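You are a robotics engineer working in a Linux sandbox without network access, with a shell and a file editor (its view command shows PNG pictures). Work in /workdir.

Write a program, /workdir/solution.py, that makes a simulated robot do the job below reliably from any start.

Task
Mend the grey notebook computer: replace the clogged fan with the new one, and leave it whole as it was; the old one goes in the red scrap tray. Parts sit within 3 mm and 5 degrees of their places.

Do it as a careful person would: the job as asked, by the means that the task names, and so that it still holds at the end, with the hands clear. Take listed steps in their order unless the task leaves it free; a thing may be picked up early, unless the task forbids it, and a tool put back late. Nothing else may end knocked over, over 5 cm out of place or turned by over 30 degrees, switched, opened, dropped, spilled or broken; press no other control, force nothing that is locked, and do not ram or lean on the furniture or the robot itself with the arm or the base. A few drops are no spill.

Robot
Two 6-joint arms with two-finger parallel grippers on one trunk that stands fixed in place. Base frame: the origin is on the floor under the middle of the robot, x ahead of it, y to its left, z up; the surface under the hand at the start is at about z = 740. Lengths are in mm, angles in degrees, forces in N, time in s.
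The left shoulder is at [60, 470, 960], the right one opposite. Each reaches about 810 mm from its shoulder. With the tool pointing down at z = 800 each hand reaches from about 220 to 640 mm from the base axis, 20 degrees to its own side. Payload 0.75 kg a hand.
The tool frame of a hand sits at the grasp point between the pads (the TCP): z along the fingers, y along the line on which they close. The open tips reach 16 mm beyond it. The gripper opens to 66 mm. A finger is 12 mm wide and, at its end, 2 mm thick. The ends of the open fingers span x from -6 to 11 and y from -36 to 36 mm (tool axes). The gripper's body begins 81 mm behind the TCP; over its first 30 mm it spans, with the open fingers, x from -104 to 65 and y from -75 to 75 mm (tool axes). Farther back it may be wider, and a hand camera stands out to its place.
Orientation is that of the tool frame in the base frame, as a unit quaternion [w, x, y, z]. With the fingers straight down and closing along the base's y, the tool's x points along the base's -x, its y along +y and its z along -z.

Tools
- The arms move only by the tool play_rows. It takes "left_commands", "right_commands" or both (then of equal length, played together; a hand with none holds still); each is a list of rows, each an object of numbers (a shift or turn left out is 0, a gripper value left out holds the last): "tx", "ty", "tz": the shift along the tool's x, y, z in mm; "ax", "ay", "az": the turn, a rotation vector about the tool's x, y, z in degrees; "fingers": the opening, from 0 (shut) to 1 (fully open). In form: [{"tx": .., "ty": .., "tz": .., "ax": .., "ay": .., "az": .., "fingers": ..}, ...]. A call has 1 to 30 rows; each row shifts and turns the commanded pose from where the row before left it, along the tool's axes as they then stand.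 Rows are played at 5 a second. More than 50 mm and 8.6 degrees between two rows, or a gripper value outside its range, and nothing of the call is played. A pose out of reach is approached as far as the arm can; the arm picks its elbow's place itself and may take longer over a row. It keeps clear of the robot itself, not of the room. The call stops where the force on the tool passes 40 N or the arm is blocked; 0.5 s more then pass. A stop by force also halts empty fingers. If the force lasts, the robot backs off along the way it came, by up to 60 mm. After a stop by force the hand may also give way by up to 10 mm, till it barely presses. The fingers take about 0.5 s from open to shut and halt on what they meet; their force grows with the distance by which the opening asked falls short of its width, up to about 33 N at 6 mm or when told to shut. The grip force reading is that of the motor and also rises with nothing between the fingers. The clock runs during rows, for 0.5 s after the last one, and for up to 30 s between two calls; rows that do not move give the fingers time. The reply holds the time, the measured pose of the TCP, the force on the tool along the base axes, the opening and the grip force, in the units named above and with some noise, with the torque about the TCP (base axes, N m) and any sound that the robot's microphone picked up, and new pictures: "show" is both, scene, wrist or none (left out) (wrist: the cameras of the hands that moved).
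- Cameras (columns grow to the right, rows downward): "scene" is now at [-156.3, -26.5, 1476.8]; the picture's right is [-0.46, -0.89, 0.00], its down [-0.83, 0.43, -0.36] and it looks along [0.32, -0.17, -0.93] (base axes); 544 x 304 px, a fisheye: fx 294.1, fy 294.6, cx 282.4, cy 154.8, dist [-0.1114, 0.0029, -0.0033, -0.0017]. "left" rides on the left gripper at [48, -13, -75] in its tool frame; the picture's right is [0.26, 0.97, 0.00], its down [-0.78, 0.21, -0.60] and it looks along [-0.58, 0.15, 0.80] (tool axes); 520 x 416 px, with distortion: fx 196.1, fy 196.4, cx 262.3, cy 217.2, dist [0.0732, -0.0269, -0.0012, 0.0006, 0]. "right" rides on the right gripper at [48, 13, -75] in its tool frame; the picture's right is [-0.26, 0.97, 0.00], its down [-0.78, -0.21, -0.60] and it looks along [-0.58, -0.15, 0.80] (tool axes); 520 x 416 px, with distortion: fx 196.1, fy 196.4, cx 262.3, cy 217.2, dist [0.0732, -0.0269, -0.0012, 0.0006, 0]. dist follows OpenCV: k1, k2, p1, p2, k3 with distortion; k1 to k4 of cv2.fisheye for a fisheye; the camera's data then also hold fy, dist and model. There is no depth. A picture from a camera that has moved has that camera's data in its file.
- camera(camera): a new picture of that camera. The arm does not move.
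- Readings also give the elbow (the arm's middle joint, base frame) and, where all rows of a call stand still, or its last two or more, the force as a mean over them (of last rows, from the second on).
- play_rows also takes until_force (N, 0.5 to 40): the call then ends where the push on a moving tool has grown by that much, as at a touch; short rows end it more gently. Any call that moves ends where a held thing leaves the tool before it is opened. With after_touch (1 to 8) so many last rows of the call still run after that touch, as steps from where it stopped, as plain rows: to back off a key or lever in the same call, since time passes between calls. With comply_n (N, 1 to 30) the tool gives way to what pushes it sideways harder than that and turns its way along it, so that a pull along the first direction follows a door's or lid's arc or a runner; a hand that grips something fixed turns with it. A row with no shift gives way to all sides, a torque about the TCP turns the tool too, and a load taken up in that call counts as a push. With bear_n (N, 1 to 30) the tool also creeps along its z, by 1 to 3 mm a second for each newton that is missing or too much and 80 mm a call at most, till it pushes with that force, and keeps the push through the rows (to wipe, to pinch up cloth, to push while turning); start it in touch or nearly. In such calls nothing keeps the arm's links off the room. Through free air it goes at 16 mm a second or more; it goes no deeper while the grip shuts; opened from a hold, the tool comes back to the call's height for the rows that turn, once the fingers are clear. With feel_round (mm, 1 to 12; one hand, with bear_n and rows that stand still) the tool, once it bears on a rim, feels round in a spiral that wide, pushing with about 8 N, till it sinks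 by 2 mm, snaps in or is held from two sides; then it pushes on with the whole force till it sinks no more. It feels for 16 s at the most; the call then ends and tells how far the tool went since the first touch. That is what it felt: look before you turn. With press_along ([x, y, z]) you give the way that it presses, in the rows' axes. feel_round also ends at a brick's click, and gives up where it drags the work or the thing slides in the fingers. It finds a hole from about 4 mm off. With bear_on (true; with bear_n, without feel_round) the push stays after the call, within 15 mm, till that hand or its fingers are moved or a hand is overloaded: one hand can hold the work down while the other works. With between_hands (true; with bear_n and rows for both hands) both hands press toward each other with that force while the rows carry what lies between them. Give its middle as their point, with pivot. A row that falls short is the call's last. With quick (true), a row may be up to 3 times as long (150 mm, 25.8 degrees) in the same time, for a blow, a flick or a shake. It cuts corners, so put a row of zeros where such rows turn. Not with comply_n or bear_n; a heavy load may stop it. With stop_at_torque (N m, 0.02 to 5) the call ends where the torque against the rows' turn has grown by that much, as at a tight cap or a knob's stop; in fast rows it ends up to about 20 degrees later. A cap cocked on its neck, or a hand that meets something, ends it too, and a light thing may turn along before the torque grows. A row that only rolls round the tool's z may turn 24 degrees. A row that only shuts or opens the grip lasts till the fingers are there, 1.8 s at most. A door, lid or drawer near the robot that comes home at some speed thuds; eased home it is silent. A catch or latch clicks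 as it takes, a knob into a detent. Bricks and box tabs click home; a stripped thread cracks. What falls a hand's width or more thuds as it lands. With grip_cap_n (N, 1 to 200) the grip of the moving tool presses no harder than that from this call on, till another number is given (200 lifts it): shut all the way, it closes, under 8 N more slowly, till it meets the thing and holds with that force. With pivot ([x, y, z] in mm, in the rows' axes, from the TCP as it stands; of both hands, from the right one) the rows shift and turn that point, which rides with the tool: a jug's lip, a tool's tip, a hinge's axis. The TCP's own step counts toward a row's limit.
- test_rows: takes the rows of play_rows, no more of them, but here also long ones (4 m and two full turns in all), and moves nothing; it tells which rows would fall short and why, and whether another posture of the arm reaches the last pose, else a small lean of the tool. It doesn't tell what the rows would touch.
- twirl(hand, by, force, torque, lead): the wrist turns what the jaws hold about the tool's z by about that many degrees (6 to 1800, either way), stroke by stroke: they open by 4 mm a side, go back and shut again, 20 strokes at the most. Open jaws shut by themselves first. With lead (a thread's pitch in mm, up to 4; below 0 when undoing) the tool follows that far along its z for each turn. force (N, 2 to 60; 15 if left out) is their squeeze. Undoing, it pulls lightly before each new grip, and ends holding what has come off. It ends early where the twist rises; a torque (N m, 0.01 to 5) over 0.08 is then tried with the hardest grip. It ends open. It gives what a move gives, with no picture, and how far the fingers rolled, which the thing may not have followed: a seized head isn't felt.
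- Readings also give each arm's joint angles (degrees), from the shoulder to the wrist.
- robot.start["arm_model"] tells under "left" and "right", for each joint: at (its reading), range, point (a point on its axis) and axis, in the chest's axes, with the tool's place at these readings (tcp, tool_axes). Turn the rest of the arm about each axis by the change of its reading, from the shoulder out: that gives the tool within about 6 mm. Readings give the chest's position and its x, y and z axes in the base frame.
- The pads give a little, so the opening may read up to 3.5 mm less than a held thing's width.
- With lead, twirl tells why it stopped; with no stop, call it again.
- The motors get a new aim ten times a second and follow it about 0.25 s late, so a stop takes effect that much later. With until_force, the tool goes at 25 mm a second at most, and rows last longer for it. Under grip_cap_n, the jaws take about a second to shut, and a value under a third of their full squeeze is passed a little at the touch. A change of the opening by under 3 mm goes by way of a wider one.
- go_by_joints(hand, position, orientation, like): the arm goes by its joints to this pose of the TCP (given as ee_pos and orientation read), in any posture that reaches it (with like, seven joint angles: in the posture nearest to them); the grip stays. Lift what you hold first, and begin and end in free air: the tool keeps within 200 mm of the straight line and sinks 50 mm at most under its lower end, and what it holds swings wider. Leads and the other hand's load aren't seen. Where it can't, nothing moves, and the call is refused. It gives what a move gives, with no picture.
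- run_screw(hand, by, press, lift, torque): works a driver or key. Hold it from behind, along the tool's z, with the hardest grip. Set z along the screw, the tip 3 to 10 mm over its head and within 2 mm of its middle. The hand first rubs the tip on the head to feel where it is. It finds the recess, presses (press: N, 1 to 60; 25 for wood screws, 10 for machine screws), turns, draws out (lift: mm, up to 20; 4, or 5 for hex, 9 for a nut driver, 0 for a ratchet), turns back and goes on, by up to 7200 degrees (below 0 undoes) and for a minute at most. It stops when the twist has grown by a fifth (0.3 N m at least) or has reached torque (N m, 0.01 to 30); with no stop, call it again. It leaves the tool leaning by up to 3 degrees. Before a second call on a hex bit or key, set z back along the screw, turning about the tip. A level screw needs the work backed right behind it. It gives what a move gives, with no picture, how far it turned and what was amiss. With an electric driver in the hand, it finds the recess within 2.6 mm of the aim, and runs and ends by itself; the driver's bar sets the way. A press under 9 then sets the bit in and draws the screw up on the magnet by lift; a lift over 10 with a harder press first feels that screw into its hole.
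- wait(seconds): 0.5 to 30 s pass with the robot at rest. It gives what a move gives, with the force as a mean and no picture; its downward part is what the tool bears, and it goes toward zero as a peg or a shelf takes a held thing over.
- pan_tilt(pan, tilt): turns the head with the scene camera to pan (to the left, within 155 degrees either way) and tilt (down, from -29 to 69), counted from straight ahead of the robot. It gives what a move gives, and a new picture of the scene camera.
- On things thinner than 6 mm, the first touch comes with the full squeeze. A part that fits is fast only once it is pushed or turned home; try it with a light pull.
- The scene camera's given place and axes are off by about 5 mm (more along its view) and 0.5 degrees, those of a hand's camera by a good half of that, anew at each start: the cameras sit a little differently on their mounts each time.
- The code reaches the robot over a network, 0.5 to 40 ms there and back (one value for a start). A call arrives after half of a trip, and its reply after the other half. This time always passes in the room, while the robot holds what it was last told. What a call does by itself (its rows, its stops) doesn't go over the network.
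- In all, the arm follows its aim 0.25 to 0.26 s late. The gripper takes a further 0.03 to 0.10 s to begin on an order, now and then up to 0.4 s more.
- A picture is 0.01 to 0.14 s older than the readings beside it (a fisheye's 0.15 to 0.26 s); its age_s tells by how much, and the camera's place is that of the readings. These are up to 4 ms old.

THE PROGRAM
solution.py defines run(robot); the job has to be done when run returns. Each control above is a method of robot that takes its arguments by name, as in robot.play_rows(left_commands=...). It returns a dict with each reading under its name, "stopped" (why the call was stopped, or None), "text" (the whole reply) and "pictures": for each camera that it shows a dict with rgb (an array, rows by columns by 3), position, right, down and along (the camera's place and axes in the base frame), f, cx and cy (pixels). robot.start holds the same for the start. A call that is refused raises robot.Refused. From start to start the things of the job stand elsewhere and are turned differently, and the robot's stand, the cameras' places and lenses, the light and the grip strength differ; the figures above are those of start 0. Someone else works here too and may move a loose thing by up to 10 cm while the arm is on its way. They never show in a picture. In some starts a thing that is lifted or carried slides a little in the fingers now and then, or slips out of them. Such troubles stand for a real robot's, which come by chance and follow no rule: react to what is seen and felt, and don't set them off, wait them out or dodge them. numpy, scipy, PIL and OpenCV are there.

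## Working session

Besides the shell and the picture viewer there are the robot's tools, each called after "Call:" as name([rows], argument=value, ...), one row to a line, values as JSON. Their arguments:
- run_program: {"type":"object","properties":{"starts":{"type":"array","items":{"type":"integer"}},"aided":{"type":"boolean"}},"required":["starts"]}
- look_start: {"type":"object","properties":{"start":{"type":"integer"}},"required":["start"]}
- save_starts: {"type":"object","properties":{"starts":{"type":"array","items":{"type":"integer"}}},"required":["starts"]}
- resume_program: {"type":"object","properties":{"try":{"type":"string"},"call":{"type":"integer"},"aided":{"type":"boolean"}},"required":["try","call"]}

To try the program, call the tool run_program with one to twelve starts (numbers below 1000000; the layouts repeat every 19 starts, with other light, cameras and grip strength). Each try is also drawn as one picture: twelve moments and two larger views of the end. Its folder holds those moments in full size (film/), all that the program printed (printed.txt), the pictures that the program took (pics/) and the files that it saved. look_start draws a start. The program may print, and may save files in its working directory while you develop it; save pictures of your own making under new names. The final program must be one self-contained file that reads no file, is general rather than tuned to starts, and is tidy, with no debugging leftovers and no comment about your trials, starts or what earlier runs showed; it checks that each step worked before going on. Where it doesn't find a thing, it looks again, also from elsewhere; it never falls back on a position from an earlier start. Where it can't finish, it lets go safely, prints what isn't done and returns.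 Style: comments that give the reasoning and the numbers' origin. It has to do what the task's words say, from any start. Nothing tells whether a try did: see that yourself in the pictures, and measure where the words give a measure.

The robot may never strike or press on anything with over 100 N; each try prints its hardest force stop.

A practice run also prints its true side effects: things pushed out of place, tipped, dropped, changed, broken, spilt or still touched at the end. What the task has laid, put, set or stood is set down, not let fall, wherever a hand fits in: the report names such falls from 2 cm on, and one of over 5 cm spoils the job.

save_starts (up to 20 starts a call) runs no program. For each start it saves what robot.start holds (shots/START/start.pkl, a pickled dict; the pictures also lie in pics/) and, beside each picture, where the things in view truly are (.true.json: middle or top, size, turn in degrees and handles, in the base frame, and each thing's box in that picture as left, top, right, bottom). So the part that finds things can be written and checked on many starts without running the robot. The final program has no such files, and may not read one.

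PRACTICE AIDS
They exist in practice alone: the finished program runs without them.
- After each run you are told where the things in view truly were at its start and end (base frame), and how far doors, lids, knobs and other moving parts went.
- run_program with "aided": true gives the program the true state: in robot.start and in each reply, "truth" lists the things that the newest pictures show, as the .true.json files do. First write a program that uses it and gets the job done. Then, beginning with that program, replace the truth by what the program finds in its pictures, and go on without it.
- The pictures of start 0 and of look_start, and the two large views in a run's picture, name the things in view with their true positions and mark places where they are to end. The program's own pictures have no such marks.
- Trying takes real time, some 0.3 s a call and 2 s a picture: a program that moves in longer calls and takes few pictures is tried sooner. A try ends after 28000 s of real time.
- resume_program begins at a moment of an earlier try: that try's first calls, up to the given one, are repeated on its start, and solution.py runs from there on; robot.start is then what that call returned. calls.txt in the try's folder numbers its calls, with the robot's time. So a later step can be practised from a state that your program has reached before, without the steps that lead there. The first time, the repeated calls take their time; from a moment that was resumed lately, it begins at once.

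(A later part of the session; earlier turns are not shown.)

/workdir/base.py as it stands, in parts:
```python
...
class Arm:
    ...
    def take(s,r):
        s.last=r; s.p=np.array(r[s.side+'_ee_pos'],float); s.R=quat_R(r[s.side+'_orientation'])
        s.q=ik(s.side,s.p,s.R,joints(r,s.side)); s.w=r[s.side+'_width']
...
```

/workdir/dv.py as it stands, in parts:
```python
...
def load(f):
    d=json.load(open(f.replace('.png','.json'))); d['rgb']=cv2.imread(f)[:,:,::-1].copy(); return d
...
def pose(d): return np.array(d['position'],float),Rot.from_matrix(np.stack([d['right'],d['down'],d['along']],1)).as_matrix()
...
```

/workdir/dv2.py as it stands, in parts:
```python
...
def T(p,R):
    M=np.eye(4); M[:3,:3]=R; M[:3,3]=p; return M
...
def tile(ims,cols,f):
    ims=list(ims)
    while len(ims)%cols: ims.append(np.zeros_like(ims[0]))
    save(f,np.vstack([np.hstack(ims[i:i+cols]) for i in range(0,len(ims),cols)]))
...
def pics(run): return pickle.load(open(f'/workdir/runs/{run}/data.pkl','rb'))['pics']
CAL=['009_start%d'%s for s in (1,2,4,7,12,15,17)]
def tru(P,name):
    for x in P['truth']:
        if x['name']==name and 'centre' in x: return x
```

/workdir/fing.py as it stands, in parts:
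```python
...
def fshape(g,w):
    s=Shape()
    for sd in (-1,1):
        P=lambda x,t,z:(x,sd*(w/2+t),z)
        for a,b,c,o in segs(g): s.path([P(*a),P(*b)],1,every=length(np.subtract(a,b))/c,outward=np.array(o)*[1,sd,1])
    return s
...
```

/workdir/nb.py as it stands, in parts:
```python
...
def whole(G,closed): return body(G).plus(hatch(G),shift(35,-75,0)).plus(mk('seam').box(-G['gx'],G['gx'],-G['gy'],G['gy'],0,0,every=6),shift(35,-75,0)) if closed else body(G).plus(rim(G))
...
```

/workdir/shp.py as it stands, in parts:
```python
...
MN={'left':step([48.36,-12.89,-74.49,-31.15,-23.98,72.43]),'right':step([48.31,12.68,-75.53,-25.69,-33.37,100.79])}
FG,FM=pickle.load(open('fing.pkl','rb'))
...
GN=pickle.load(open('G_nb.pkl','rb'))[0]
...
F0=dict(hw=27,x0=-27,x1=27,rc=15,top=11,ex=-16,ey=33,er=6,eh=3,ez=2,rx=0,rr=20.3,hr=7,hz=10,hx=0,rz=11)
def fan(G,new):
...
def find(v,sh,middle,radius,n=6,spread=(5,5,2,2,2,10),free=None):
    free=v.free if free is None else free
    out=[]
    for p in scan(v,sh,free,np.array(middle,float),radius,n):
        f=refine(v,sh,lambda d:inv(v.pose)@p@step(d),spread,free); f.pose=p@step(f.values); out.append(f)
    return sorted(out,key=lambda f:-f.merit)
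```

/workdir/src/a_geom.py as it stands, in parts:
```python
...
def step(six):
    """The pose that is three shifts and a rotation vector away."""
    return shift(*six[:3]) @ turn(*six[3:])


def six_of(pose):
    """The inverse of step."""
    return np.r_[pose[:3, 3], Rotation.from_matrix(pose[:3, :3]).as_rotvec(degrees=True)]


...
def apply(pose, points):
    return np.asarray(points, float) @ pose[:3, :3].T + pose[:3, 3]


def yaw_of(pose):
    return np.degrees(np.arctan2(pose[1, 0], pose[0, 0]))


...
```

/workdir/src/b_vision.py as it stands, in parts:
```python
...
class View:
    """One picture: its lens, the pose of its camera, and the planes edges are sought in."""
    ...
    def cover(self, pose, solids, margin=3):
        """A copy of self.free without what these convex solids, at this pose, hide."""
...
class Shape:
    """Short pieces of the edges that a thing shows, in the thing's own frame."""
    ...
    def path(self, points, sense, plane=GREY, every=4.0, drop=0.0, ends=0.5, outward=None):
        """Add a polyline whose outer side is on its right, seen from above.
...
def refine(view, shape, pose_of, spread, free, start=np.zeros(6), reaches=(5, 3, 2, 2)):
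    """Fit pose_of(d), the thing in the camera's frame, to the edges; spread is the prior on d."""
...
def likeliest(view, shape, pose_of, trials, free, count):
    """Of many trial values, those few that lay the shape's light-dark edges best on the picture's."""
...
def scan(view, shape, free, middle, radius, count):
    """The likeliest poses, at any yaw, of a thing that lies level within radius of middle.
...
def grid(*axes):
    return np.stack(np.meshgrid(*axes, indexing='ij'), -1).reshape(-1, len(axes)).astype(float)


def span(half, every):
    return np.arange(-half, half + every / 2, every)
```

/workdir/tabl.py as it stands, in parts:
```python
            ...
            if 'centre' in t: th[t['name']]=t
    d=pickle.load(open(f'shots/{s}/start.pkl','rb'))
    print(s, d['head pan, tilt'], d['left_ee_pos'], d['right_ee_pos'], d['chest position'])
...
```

View /workdir/pics/o.png

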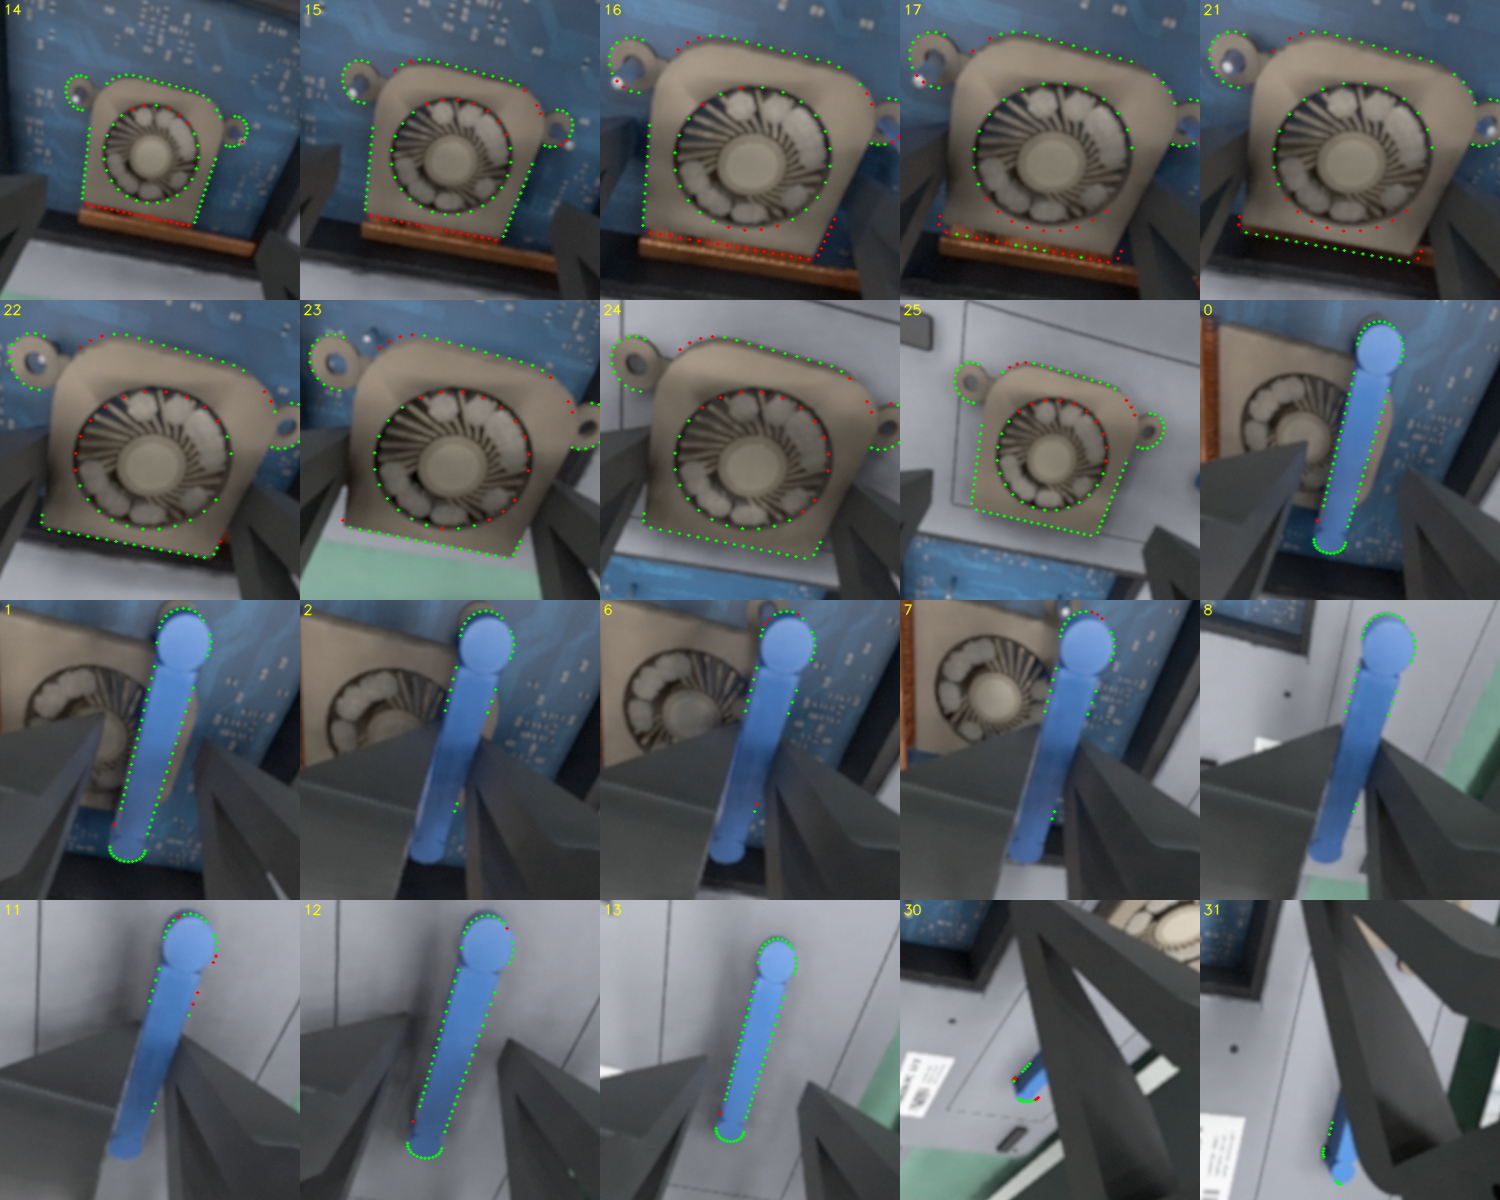

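```bash
cd /workdir; cat > t4.py <<'E'
from shp import *
def finger_solids(w):
    out=[]
    for sd in (-1,1):
        def sec(z,x0,x1,t0,t1): return [(x,sd*(w/2+t),z) for x in (x0,x1) for t in (t0,t1)]
        out.append(np.array(sec(16,-2,10,0.3,2.5)+sec(-35,-19,20,5,23)))
        out.append(np.array(sec(-35,-19,20,5,23)+sec(-42,-20,27,6,27)+sec(-62,-24,27,7,27)+sec(-80,-24,20,7,27)))
    return out
ims=[]
for r in ('009_start1','009_start4'):
  for P in [p for p in pics(r) if p['tag']=='finger'][(0 if r[-1]=='1' else 4):][:3]:
    m=step(FM[r,P['side']])@MN[P['side']]; v=View(P); fr=v.cover(inv(m),finger_solids(P['w']),0)
    im=(255*(P['rgb']/255.)**.6).astype(np.uint8).copy(); cs,_=cv2.findContours(1-fr,cv2.RETR_LIST,cv2.CHAIN_APPROX_NONE); cv2.drawContours(im,cs,-1,(255,0,0),1); ims.append(im)
tile(ims,3,'pics/o.png')
def tray(): 
    s=Shape()
    for a,b in [((60,-60),(60,60)),((50,70),(-50,70)),((-60,60),(-60,-60)),((-50,-70),(50,-70))]: s.path([(*a,28),(*b,28)],-1,RED,every=6,drop=28)
    return s
for r in CAL:
    P=pics(r)[1]; v=View(P); t=time.time()
    c=tru(P,'grey notebook computer')['centre']
    fs=find(v,whole(GN,True),[400,150,778],200,3,spread=(5,5,5,.5,.5,5)); f=fs[0]
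    print(r,[(round(f.share,2),f.count) for f in fs],six_of(f.pose)-[c[0],c[1],778,0,0,0],round(time.time()-t,1))
    for nm,sh in (('new fan',fan(F0,1)),('red scrap tray',tray())):
        t=time.time(); c=tru(P,nm); 
        ps=scan(v,sh,v.free,np.array([400,-100,740]),300,5)
        fs=[refine(v,sh,lambda d:inv(v.pose)@p@step(d),(5,5,2,2,2,10),v.free,reaches=(3,2)) for p in ps]
        print('   ',nm,[(np.round(p[:2,3]-c['centre'][:2]).tolist(),round((yaw_of(p)-90-c['yaw']+180)%360-180),round(f.share,2)) for p,f in zip(ps,fs)],round(time.time()-t,1))
E
python t4.py
```

```text
009_start1 [(0.66, 682), (0.25, 682), (0.16, 682)] [ 2.79  9.29 -1.85 -0.12  0.25  0.15] 3.2
    new fan [([3.0, 10.0], 0, 0.87), ([5.0, 10.0], 65, 0.7), ([3.0, 10.0], -166, 0.67), ([3.0, 10.0], -91, 0.67), ([5.0, 10.0], -70, 0.62)] 1.6
    red scrap tray [([6.0, 10.0], -1, 0.82), ([6.0, 10.0], 179, 0.82), ([4.0, 16.0], 90, 0.55), ([4.0, 16.0], -91, 0.57), ([4.0, -4.0], 87, 0.5)] 3.1
009_start2 [(0.66, 661), (0.31, 661), (0.3, 661)] [ 2.89 -2.41  1.79  0.12 -0.15 -0.05] 2.8
    new fan [([4.0, -3.0], 3, 0.83), ([6.0, -3.0], -164, 0.6), ([6.0, -3.0], 169, 0.71), ([6.0, -3.0], 78, 0.7), ([6.0, -3.0], -94, 0.62)] 1.7
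    red scrap tray [([6.0, -4.0], 0, 0.84), ([6.0, -4.0], 179, 0.84), ([4.0, 2.0], -88, 0.54), ([4.0, 2.0], 90, 0.53), ([6.0, 10.0], 90, 0.47)] 5.3
009_start4 [(0.68, 682), (0.36, 682), (0.17, 661)] [ 4.07  7.33 -2.1   0.31 -0.07  0.57] 3.9
    new fan [([6.0, 7.0], 3, 0.88), ([8.0, 7.0], 73, 0.74), ([8.0, 9.0], 142, 0.58), ([6.0, 7.0], -88, 0.67), ([6.0, 7.0], -164, 0.71)] 1.8
    red scrap tray [([8.0, 8.0], 0, 0.77), ([8.0, 8.0], 179, 0.77), ([4.0, 14.0], 90, 0.59), ([6.0, 16.0], -94, 0.59), ([-26.0, 14.0], 90, 0.5)] 3.5
009_start7 [(0.7, 682), (0.32, 682), (0.3, 661)] [ 7.57 -5.64 -1.75  0.1   0.05 -0.37] 3.8
    new fan [([5.0, -6.0], -1, 0.86), ([5.0, -6.0], -168, 0.67), ([7.0, -4.0], 69, 0.69), ([7.0, -4.0], -77, 0.67), ([5.0, -6.0], -125, 0.55)] 2.3
    red scrap tray [([6.0, -4.0], -1, 0.84), ([4.0, -4.0], 179, 0.81), ([4.0, 0.0], 90, 0.59), ([4.0, 0.0], -91, 0.61), ([12.0, 0.0], 130, 0.23)] 4.4
009_start12 [(0.69, 682), (0.33, 682), (0.28, 682)] [ 5.08  0.03 -0.13 -0.   -0.64 -0.29] 4.3
    new fan [([4.0, 0.0], -2, 0.9), ([4.0, -2.0], 78, 0.71), ([4.0, 0.0], -83, 0.77), ([4.0, -2.0], 170, 0.67), ([104.0, 206.0], 170, 0.62)] 2.6
    red scrap tray [([6.0, -2.0], 179, 0.84), ([6.0, -2.0], 0, 0.84), ([6.0, 4.0], 90, 0.57), ([6.0, 4.0], -91, 0.58), ([-16.0, 0.0], 179, 0.64)] 5.0
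009_start15 [(0.7, 682), (0.34, 682), (0.33, 682)] [ -4.43  11.56 -11.88   0.05   0.68   0.66] 4.2
    new fan [([-12.0, 16.0], -3, 0.86), ([-8.0, 14.0], -148, 0.57), ([-10.0, 16.0], -73, 0.71), ([-10.0, 16.0], 88, 0.66), ([-10.0, 12.0], 147, 0.56)] 2.6
    red scrap tray [([-8.0, 16.0], 0, 0.77), ([-8.0, 16.0], 179, 0.78), ([-14.0, 22.0], -88, 0.57), ([-14.0, 22.0], 90, 0.55), ([-46.0, 22.0], 90, 0.5)] 4.6
009_start17 [(0.67, 682), (0.25, 661), (0.21, 661)] [-3.81  5.97  0.38  0.07  0.34  0.74] 4.2
    new fan [([0.0, 7.0], 5, 0.82), ([2.0, 7.0], 69, 0.67), ([2.0, 7.0], -167, 0.67), ([2.0, 7.0], 166, 0.7), ([2.0, 7.0], -92, 0.66)] 2.4
    red scrap tray [([4.0, 4.0], 0, 0.89), ([4.0, 4.0], 179, 0.89), ([-2.0, 10.0], -88, 0.51), ([0.0, 10.0], 92, 0.5), ([-18.0, 6.0], 179, 0.62)] 4.2
```

View /workdir/pics/o.png

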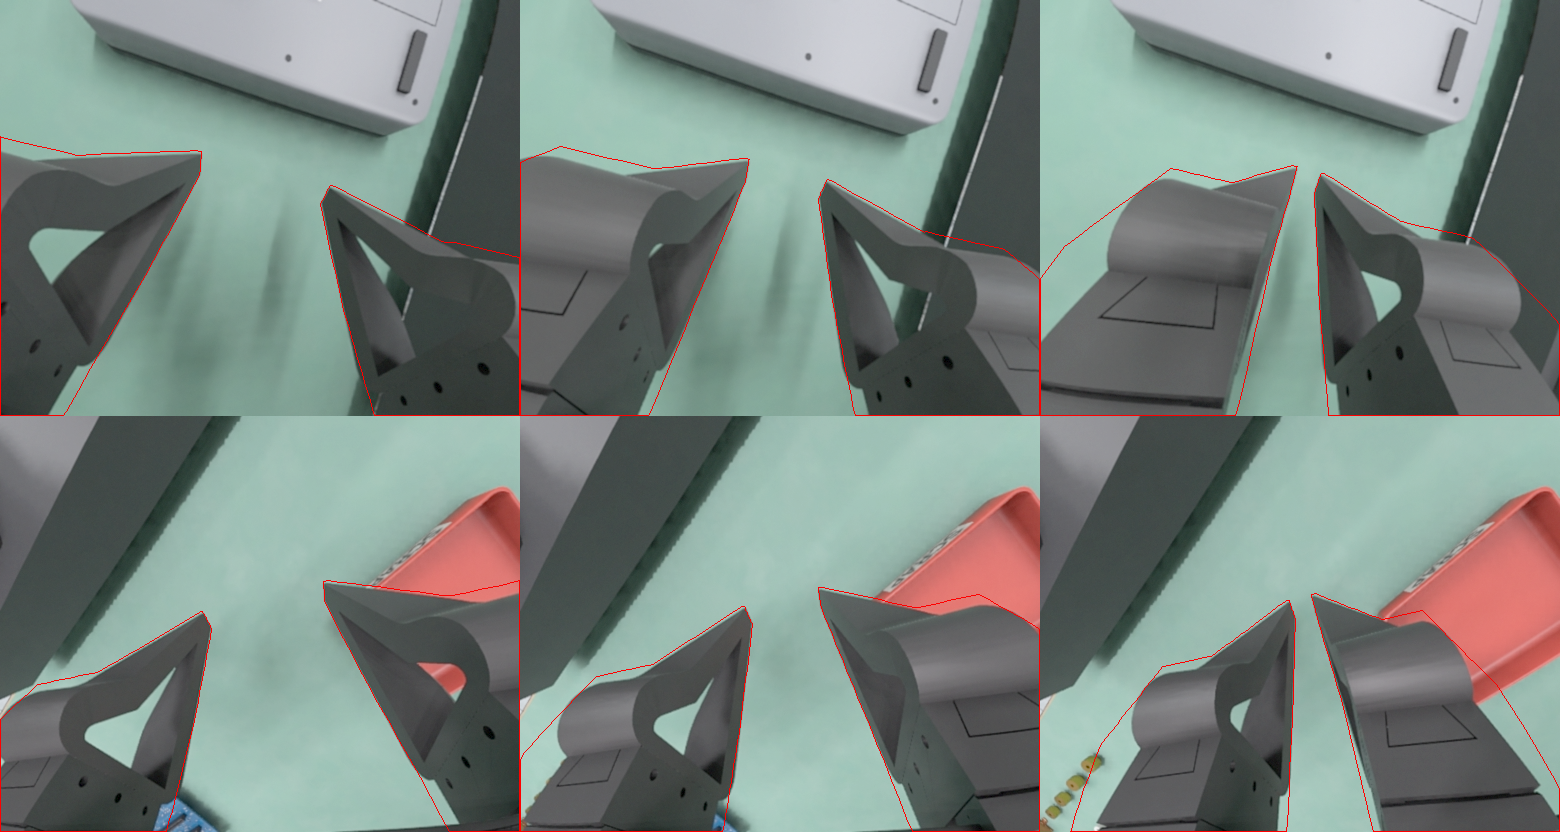

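```bash
cd /workdir; cat > t5.py <<'E'
from shp import *
from fing import fshape
def cal(P,side,w):
    v=View(P); sh=fshape(FG,w); po=lambda d:inv(step(d)@MN[side])
    tr=grid(span(9,3),span(6,2),span(9,3),[0],[0],[0])
    return max((refine(v,sh,po,[3,3,4,.3,.3,.3],v.free,d,(8,5,3,2,2)) for d in likeliest(v,sh,po,tr,v.free,6)),key=lambda f:f.merit)
for r in CAL:
    s=int(r.split('start')[1]); S=pickle.load(open(f'shots/{s}/start.pkl','rb'))
    for side in ('left','right'):
        nom=inv(T(S[side+'_ee_pos'],Rotation.from_quat(np.roll(S[side+'_orientation'],-1)).as_matrix()))@View(S['pictures'][side]).pose
        print(r,side,FM[r,side],'nom',six_of(nom@inv(MN[side])))
        Ps=[p for p in pics(r) if p['side']==side and p['w']>60]
        for P in [dict(S['pictures'][side],w=S[side+'_width'])]+Ps[:1]+Ps[2:3]+Ps[5:6]:
            f=cal(P,side,P['w']); print('     ',round(f.share,2),(f.values-FM[r,side])[:3],'tip',(apply(step(f.values)@inv(step(FM[r,side])),[4,0,16])-[4,0,16]))
E
python t5.py
```

```text
009_start1 left [-0.88 -0.42 -2.59  0.01 -0.17 -0.22] nom [-0.71 -0.2  -0.05  0.04  0.1   0.05]
      1.0 [-0.04  0.08  0.08] tip [-0.    0.07  0.07]
      1.0 [-0.05  0.03  0.14] tip [-0.01  0.03  0.13]
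      0.9 [ 0.16  0.02 -0.44] tip [ 0.19  0.   -0.45]
      0.98 [ 0.14  0.01 -0.35] tip [ 0.18  0.   -0.36]
009_start1 right [ 0.9  -2.73  1.47  0.21 -0.05  0.02] nom [-0.16 -0.19  0.27  0.06  0.09  0.04]
      1.0 [ 0.23  0.04 -0.55] tip [ 0.24  0.05 -0.56]
      1.0 [ 0.23  0.05 -0.54] tip [ 0.24  0.06 -0.54]
      1.0 [-0.1  -0.03  0.23] tip [-0.09 -0.02  0.22]
      0.94 [-0.1  -0.04  0.2 ] tip [-0.09 -0.02  0.2 ]
009_start2 left [-3.02 -1.58  0.02 -0.01 -0.14 -0.41] nom [ 0.37  0.48 -0.35  0.02  0.05 -0.07]
      1.0 [ 0.12  0.03 -0.26] tip [ 0.14  0.03 -0.27]
      1.0 [ 0.11  0.   -0.27] tip [ 0.12 -0.   -0.27]
      0.97 [-0.06  0.11  0.17] tip [-0.05  0.11  0.16]
      1.0 [-0.07  0.07  0.18] tip [-0.05  0.07  0.17]
009_start2 right [-2.85 -1.33  5.01  0.11  0.02  0.41] nom [-0.08  0.72 -0.1  -0.03  0.09 -0.02]
      0.98 [-0.02 -0.05  0.02] tip [-0.02 -0.04  0.02]
      1.0 [-0.02 -0.04 -0.03] tip [-0.02 -0.03 -0.03]
      0.95 [-0.03 -0.05 -0.03] tip [-0.03 -0.04 -0.03]
      0.94 [-0.02 -0.05 -0.02] tip [-0.02 -0.03 -0.03]
009_start4 left [-3.28  1.08 -1.75 -0.29 -0.13 -0.3 ] nom [-0.29  0.32  0.39 -0.01  0.05  0.04]
      1.0 [ 0.07  0.09 -0.03] tip [ 0.1   0.06 -0.04]
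      1.0 [ 0.06  0.04 -0.1 ] tip [ 0.09  0.01 -0.11]
      0.98 [ 0.08  0.09 -0.17] tip [ 0.12  0.05 -0.19]
      0.98 [ 0.04  0.08 -0.07] tip [ 0.07  0.04 -0.08]
009_start4 right [ 7.09  0.7  -4.56 -0.25  0.19  0.09] nom [-0.88 -0.15  0.37 -0.08 -0.01 -0.03]
      1.0 [-0.17 -0.01  0.42] tip [-0.23 -0.05  0.41]
      1.0 [-0.16 -0.01  0.33] tip [-0.21 -0.05  0.32]
      1.0 [-0.07  0.02  0.16] tip [-0.12 -0.02  0.15]
      1.0 [-0.04  0.02  0.03] tip [-0.09 -0.03  0.02]
009_start7 left [-0.57  1.39  3.11 -0.23  0.02 -0.39] nom [-0.35 -0.43 -0.14  0.08  0.   -0.04]
      1.0 [ 0.16  0.06 -0.39] tip [ 0.16  0.04 -0.4 ]
      1.0 [ 0.13  0.01 -0.38] tip [ 0.13 -0.02 -0.38]
      0.92 [-0.16  0.16  0.29] tip [-0.16  0.13  0.28]
      1.0 [-0.19  0.15  0.39] tip [-0.19  0.13  0.39]
009_start7 right [-0.75  1.51  2.24  0.07 -0.09 -0.04] nom [ 0.09 -0.18  0.04  0.14 -0.02 -0.06]
      1.0 [ 0.19  0.05 -0.44] tip [ 0.2   0.06 -0.44]
      1.0 [ 0.19  0.06 -0.47] tip [ 0.2   0.06 -0.47]
      1.0 [-0.21 -0.06  0.56] tip [-0.2  -0.06  0.56]
      0.94 [-0.19 -0.09  0.37] tip [-0.17 -0.08  0.36]
009_start12 left [ 1.12 -0.33 -2.79 -0.4   0.13 -0.01] nom [ 0.15 -0.33 -0.14 -0.01  0.02 -0.03]
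      1.0 [ 0.09  0.02 -0.16] tip [ 0.07 -0.04 -0.16]
      1.0 [ 0.06  0.01 -0.12] tip [ 0.03 -0.03 -0.11]
      0.97 [ 0.08  0.05 -0.14] tip [ 0.05 -0.   -0.13]
      1.0 [ 0.04  0.05 -0.07] tip [ 0.01  0.   -0.07]
009_start12 right [ 3.46 -1.92 -5.57 -0.04 -0.03  0.23] nom [ 0.25 -0.22  0.26  0.   -0.03 -0.01]
      0.98 [ 0.02 -0.02 -0.07] tip [ 0.04 -0.   -0.07]
      1.0 [ 0.02 -0.01 -0.11] tip [ 0.03 -0.   -0.11]
      1.0 [-0.11 -0.06  0.23] tip [-0.1  -0.04  0.23]
      1.0 [-0.1  -0.06  0.14] tip [-0.09 -0.04  0.14]
009_start15 left [-1.35  1.95 -3.13 -0.01  0.11 -0.05] nom [-0.51 -0.68 -0.28  0.02  0.01 -0.07]
      0.97 [-0.01  0.01  0.03] tip [-0.04 -0.02  0.03]
      1.0 [-0.05  0.02  0.13] tip [-0.07  0.02  0.14]
      0.95 [ 0.12 -0.   -0.34] tip [ 0.1  -0.01 -0.34]
      1.0 [ 0.08 -0.01 -0.22] tip [ 0.05  0.   -0.21]
009_start15 right [-2.86 -7.27 13.95 -0.31  0.13 -1.57] nom [-0.19 -0.28 -0.21  0.03 -0.11  0.01]
      1.0 [ 2.85  3.48 -8.45] tip [ 2.65  3.66 -8.39]
      1.0 [ 2.84  3.48 -8.46] tip [ 2.64  3.65 -8.4 ]
      1.0 [ 2.77  3.46 -8.3 ] tip [ 2.56  3.63 -8.24]
      0.95 [ 2.76  3.46 -8.37] tip [ 2.56  3.63 -8.31]
009_start17 left [ 2.03 -0.85 -0.14  0.13 -0.12 -0.26] nom [ 0.17  0.39 -0.19  0.07  0.02  0.01]
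      1.0 [-0.16  0.09  0.32] tip [-0.14  0.09  0.32]
      1.0 [-0.17  0.07  0.32] tip [-0.15  0.08  0.32]
      0.98 [ 0.13  0.01 -0.39] tip [ 0.16  0.02 -0.39]
      0.98 [ 0.09  0.01 -0.24] tip [ 0.11  0.03 -0.24]
009_start17 right [ 0.94 -3.15  0.66  0.22  0.14  0.26] nom [-0.23  0.79 -0.02  0.05 -0.01 -0.05]
      0.97 [-0.01 -0.03  0.  ] tip [-0.03  0.   -0.  ]
      1.0 [ 0.02 -0.01 -0.12] tip [-0.    0.01 -0.12]
      0.98 [-0.15 -0.08  0.29] tip [-0.17 -0.04  0.28]
      0.97 [-0.12 -0.09  0.22] tip [-0.13 -0.06  0.21]
```

```bash
cd /workdir; cat > t6.py <<'E'
from shp import *
for r in CAL:
    for side in ('left','right'):
        D=np.array([six_of(inv(T(P['p'],P['R']))@View(P).pose@inv(MN[side])) for P in pics(r) if P['side']==side])
        print(r,side,D.mean(0),D.std(0))
P=pics(r)[5]; print({k:v for k,v in P.items() if k not in('rgb','truth')})
E
python t6.py; grep -n "heard\|pop" runs/008_start0/calls.txt | head; tail -5 runs/009_start6/printed.txt; head -3 runs/009_start6/calls.txt; grep -n STOP runs/*/printed.txt | head
```

```text
009_start1 left [-0.16 -0.26 -0.02 -0.02  0.06  0.04] [0.32 0.17 0.18 0.11 0.06 0.04]
009_start1 right [-0.09 -0.3   0.15  0.02  0.04  0.04] [0.29 0.16 0.1  0.06 0.06 0.06]
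009_start2 left [-0.16  0.6  -0.14  0.01 -0.01 -0.02] [0.5  0.21 0.14 0.05 0.05 0.04]
009_start2 right [ 0.09  0.51 -0.03 -0.02 -0.   -0.01] [0.54 0.26 0.11 0.05 0.05 0.05]
009_start4 left [-0.02 -0.11  0.21 -0.03 -0.02  0.04] [0.23 0.6  0.15 0.04 0.05 0.04]
009_start4 right [-0.55 -0.13  0.19 -0.02  0.01  0.02] [0.35 0.23 0.15 0.05 0.03 0.05]
009_start7 left [ 0.06 -0.49  0.06  0.    0.02 -0.03] [0.55 0.31 0.25 0.07 0.06 0.03]
009_start7 right [ 0.19 -0.34 -0.08  0.02  0.01 -0.02] [0.34 0.31 0.15 0.05 0.06 0.05]
009_start12 left [ 0.17 -0.06 -0.08  0.02 -0.    0.03] [0.44 0.33 0.14 0.04 0.04 0.05]
009_start12 right [ 0.18 -0.14  0.15 -0.01 -0.02  0.03] [0.21 0.31 0.26 0.05 0.02 0.04]
009_start15 left [ 0.25 -0.3   0.16  0.01 -0.05 -0.  ] [0.65 0.31 0.27 0.07 0.03 0.04]
009_start15 right [ 0.24 -0.15 -0.21 -0.   -0.03 -0.03] [0.22 0.33 0.14 0.05 0.04 0.03]
009_start17 left [-0.13  0.59 -0.21  0.03 -0.01 -0.04] [0.5  0.23 0.16 0.04 0.06 0.03]
009_start17 right [-0.02  0.49 -0.17  0.03 -0.01 -0.03] [0.41 0.29 0.12 0.04 0.04 0.05]
{'position': array([340.8, 426.5, 917. ]), 'right': array([-0.97, -0.22,  0.13]), 'down': array([-0.21,  0.97,  0.13]), 'along': array([-0.15,  0.1 , -0.98]), 'f': 196.1, 'cx': 262.3, 'cy': 217.2, 'fy': 196.4, 'dist': array([ 0.07, -0.03, -0.  ,  0.  ,  0.  ]), 'model': 'radial', 'age_s': 0.047, 'side': 'left', 'tag': 'finger', 'p': array([328.1, 430.3, 828.3]), 'R': array([[ 0.  , -1.  , -0.  ],
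       [-0.86,  0.  , -0.5 ],
       [ 0.5 ,  0.  , -0.86]]), 'q': array([-12.72,   8.66, 136.61,  39.88,  49.76,  46.97]), 'qc': array([-12.7 ,   8.34, 136.65,  39.88,  49.51,  47.2 ]), 'w': 66.0}
    return self._answer()
           ~~~~~~~~~~~~^^
Refused: row 1 steps farther than a row can; nothing moved
1 1.3 s pan_tilt
2 3.2 s go_by_joints
3 4.3 s go_by_joints
```

```bash
cd /workdir; cat > t6.py <<'E'
from shp import *
for r in CAL:
    for side in ('left','right'):
        D=np.array([(View(P).pose@inv(MN[side]))[:3,3]-P['p'] for P in pics(r) if P['side']==side])
        print(r,side,D.mean(0),D.std(0))
E
python t6.py
```

```text
009_start1 left [ 0.43 -0.12  0.03] [0.14 0.1  0.18]
009_start1 right [ 0.05 -0.38 -0.17] [0.2  0.1  0.12]
009_start2 left [-0.54  0.56  0.06] [0.24 0.18 0.15]
009_start2 right [-0.01  0.74  0.1 ] [0.21 0.19 0.12]
009_start4 left [ 0.48  0.13 -0.19] [0.19 0.39 0.13]
009_start4 right [ 0.52 -0.05 -0.22] [0.37 0.26 0.15]
009_start7 left [ 0.39 -0.68  0.03] [0.19 0.17 0.16]
009_start7 right [-0.24 -0.46  0.11] [0.18 0.22 0.16]
009_start12 left [-0.01 -0.49  0.18] [0.25 0.13 0.05]
009_start12 right [-0.35 -0.19 -0.11] [0.19 0.17 0.22]
009_start15 left [ 0.24 -0.77 -0.01] [0.22 0.14 0.19]
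009_start15 right [-0.32 -0.25  0.25] [0.17 0.12 0.17]
009_start17 left [-0.53  0.61  0.1 ] [0.16 0.16 0.16]
009_start17 right [0.02 0.62 0.23] [0.2  0.22 0.1 ]
```

```bash
cd /workdir; python -c "
from dv2 import *
P=pics('005_start0')
ims=[]
for i,p in enumerate(P): print(i,p['side'],p['p'],round(p['w']),[(t.get('centre'),t['yaw']) for t in p['truth'] if t['name'] in('service hatch',)])
for i in (9,12,14,16,19,20):
    im=(255*(P[i]['rgb']/255.)**.9).astype(np.uint8).copy(); cv2.putText(im,str(i),(3,14),0,.5,(255,255,0)); ims.append(im)
tile(ims,3,'pics/o.png')
"; grep -v "^left \[" runs/005_start0/printed.txt | head -60
```

```text
0 left [345.1 159.5 953. ] 66 [([375.0, 100.0, 782.0], -90.0)]
1 left [344.4 199.7 911.4] 66 [([375.0, 100.0, 782.0], -90.0)]
2 left [292.1 102.4 869.1] 66 [([375.0, 100.0, 782.0], -90.0)]
3 left [354.2  97.8 862.9] 66 [([375.0, 100.0, 782.0], -90.0)]
4 left [374.2  99.8 891.5] 66 [([375.0, 100.0, 782.0], -90.0)]
5 left [374.4 100.  842. ] 66 [([375.0, 100.0, 782.0], -90.0)]
6 left [374.8 101.3 840.9] 66 [([375.0, 100.0, 782.0], -90.0)]
7 left [375.6 100.6 902.2] 66 [([375.0, 100.0, 782.0], -90.0)]
8 left [375.1 139.4 902.4] 66 [([375.0, 100.0, 782.0], -90.0)]
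9 left [374.6 101.2 840.4] 66 [([375.0, 100.0, 782.0], -90.0)]
10 left [375.2  99.6 826.3] 36 [([375.0, 100.0, 782.0], -90.0)]
11 left [374.4  99.8 812. ] 36 [([375.0, 100.0, 782.0], -90.0)]
12 left [374.3 100.2 806. ] 36 [([375.0, 100.0, 782.0], -90.0)]
13 left [376.3 100.7 802. ] 36 [([375.0, 100.0, 782.0], -90.0)]
14 left [375.3 100.3 797.2] 36 [([375.0, 100.0, 782.0], -90.0)]
15 left [374.3 100.4 794.6] 36 [([375.0, 100.0, 782.0], -90.0)]
16 left [375.7  99.3 794.6] 36 [([375.0, 100.0, 782.0], -90.0)]
17 left [376.   99.2 794.3] 36 [([375.0, 100.0, 782.0], -90.0)]
18 left [375.3  98.8 794.5] 11 [([375.0, 100.0, 782.0], -90.0)]
19 left [376.1 101.  821. ] 11 [([376.0, 102.0, 808.0], -90.0)]
20 left [376.7 100.6 882.9] 11 [([377.0, 102.0, 870.0], -91.0)]
21 left [343.  361.  881.1] 11 [([343.0, 362.0, 868.0], -91.0)]
22 right [330.6 -49.6 950.6] 66 [([342.0, 362.0, 868.0], -91.0)]
23 right [349.3 -10.4 860.5] 66 [([341.0, 362.0, 867.0], -91.0)]
right [ 330 -300 1000] errs [-3.1  0.7  4. ] [-1.  -1.   0.3] [ 1.1 -1.5  0.2] rot [-0.23 -0.23 -0.23] F [-5.2, -3.5, -1.8] w 66.0
left grip 35.8 0.1 [374.8 101.3 840.8]
45 [375.2  99.6 826.3] [0.3, 0.0, 1.2]
30 [374.4  99.8 812. ] [1.0, -1.3, 3.2]
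24 [374.3 100.2 806. ] [1.0, -0.6, 1.8]
20 [376.3 100.7 802. ] [-6.0, 5.3, 1.3]
16 [375.3 100.3 797.2] [1.0, -0.1, 2.2]
12 [374.3 100.4 794.6] [-5.7, 6.3, 2.5]
8 [375.7  99.3 794.6] [-7.6, 8.1, 7.9]
4 [376.   99.2 794.3] [-3.6, 4.0, 21.3]
left grip 10.8 32.9 [375.3  98.8 794.5]
time: 55.0
left_ee_pos: [376.1, 101.0, 821.0]
left_orientation: [-0.001, 0.708, -0.706, -0.002]
left_contact_force: [1.0, -0.4, -5.3]
left_ft_torque: [-0.16, -0.12, 0.01]
left_width: 10.7
left_grasp_force: 32.8
left_joint angles: [49.5, 36.1, 0.0, 83.1, -0.1, 61.1, 139.6]
left_elbow: [205.3, 299.4, 1166.2]
right_ee_pos: [333.2, -299.9, 1001.0]
right_orientation: [0.002, 0.001, 1.0, -0.002]
right_contact_force: [0.6, -0.1, 0.2]
right_ft_torque: [-0.01, 0.03, 0.02]
right_width: 66.0
right_grasp_force: 0.0
right_joint angles: [32.1, -5.9, 0.0, 108.2, -0.3, 77.7, 32.2]
right_elbow: [82.9, -456.9, 1264.0]
left joints allow a turn about the tool's z of: [310.0, -30.0]
chest position: [0.1, -0.0, 959.9]
chest axes: [[1.0, 0.0, 0.0], [0.0, 1.0, 0.0], [0.0, 0.0, 1.0]]
head pan, tilt: [-27.6, 68.8]
heard: pop
right [330 -50 950] errs [0.6 0.4 0.6] rot [-0.26  0.01 -0.2 ] F [-5.1, -8.4, -2.8] w 66.0
right [350 -10 860] errs [-0.7 -0.4  0.5] rot [-0.21  0.14  0.1 ] F [-6.0, -8.4, 0.6] w 66.0
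```

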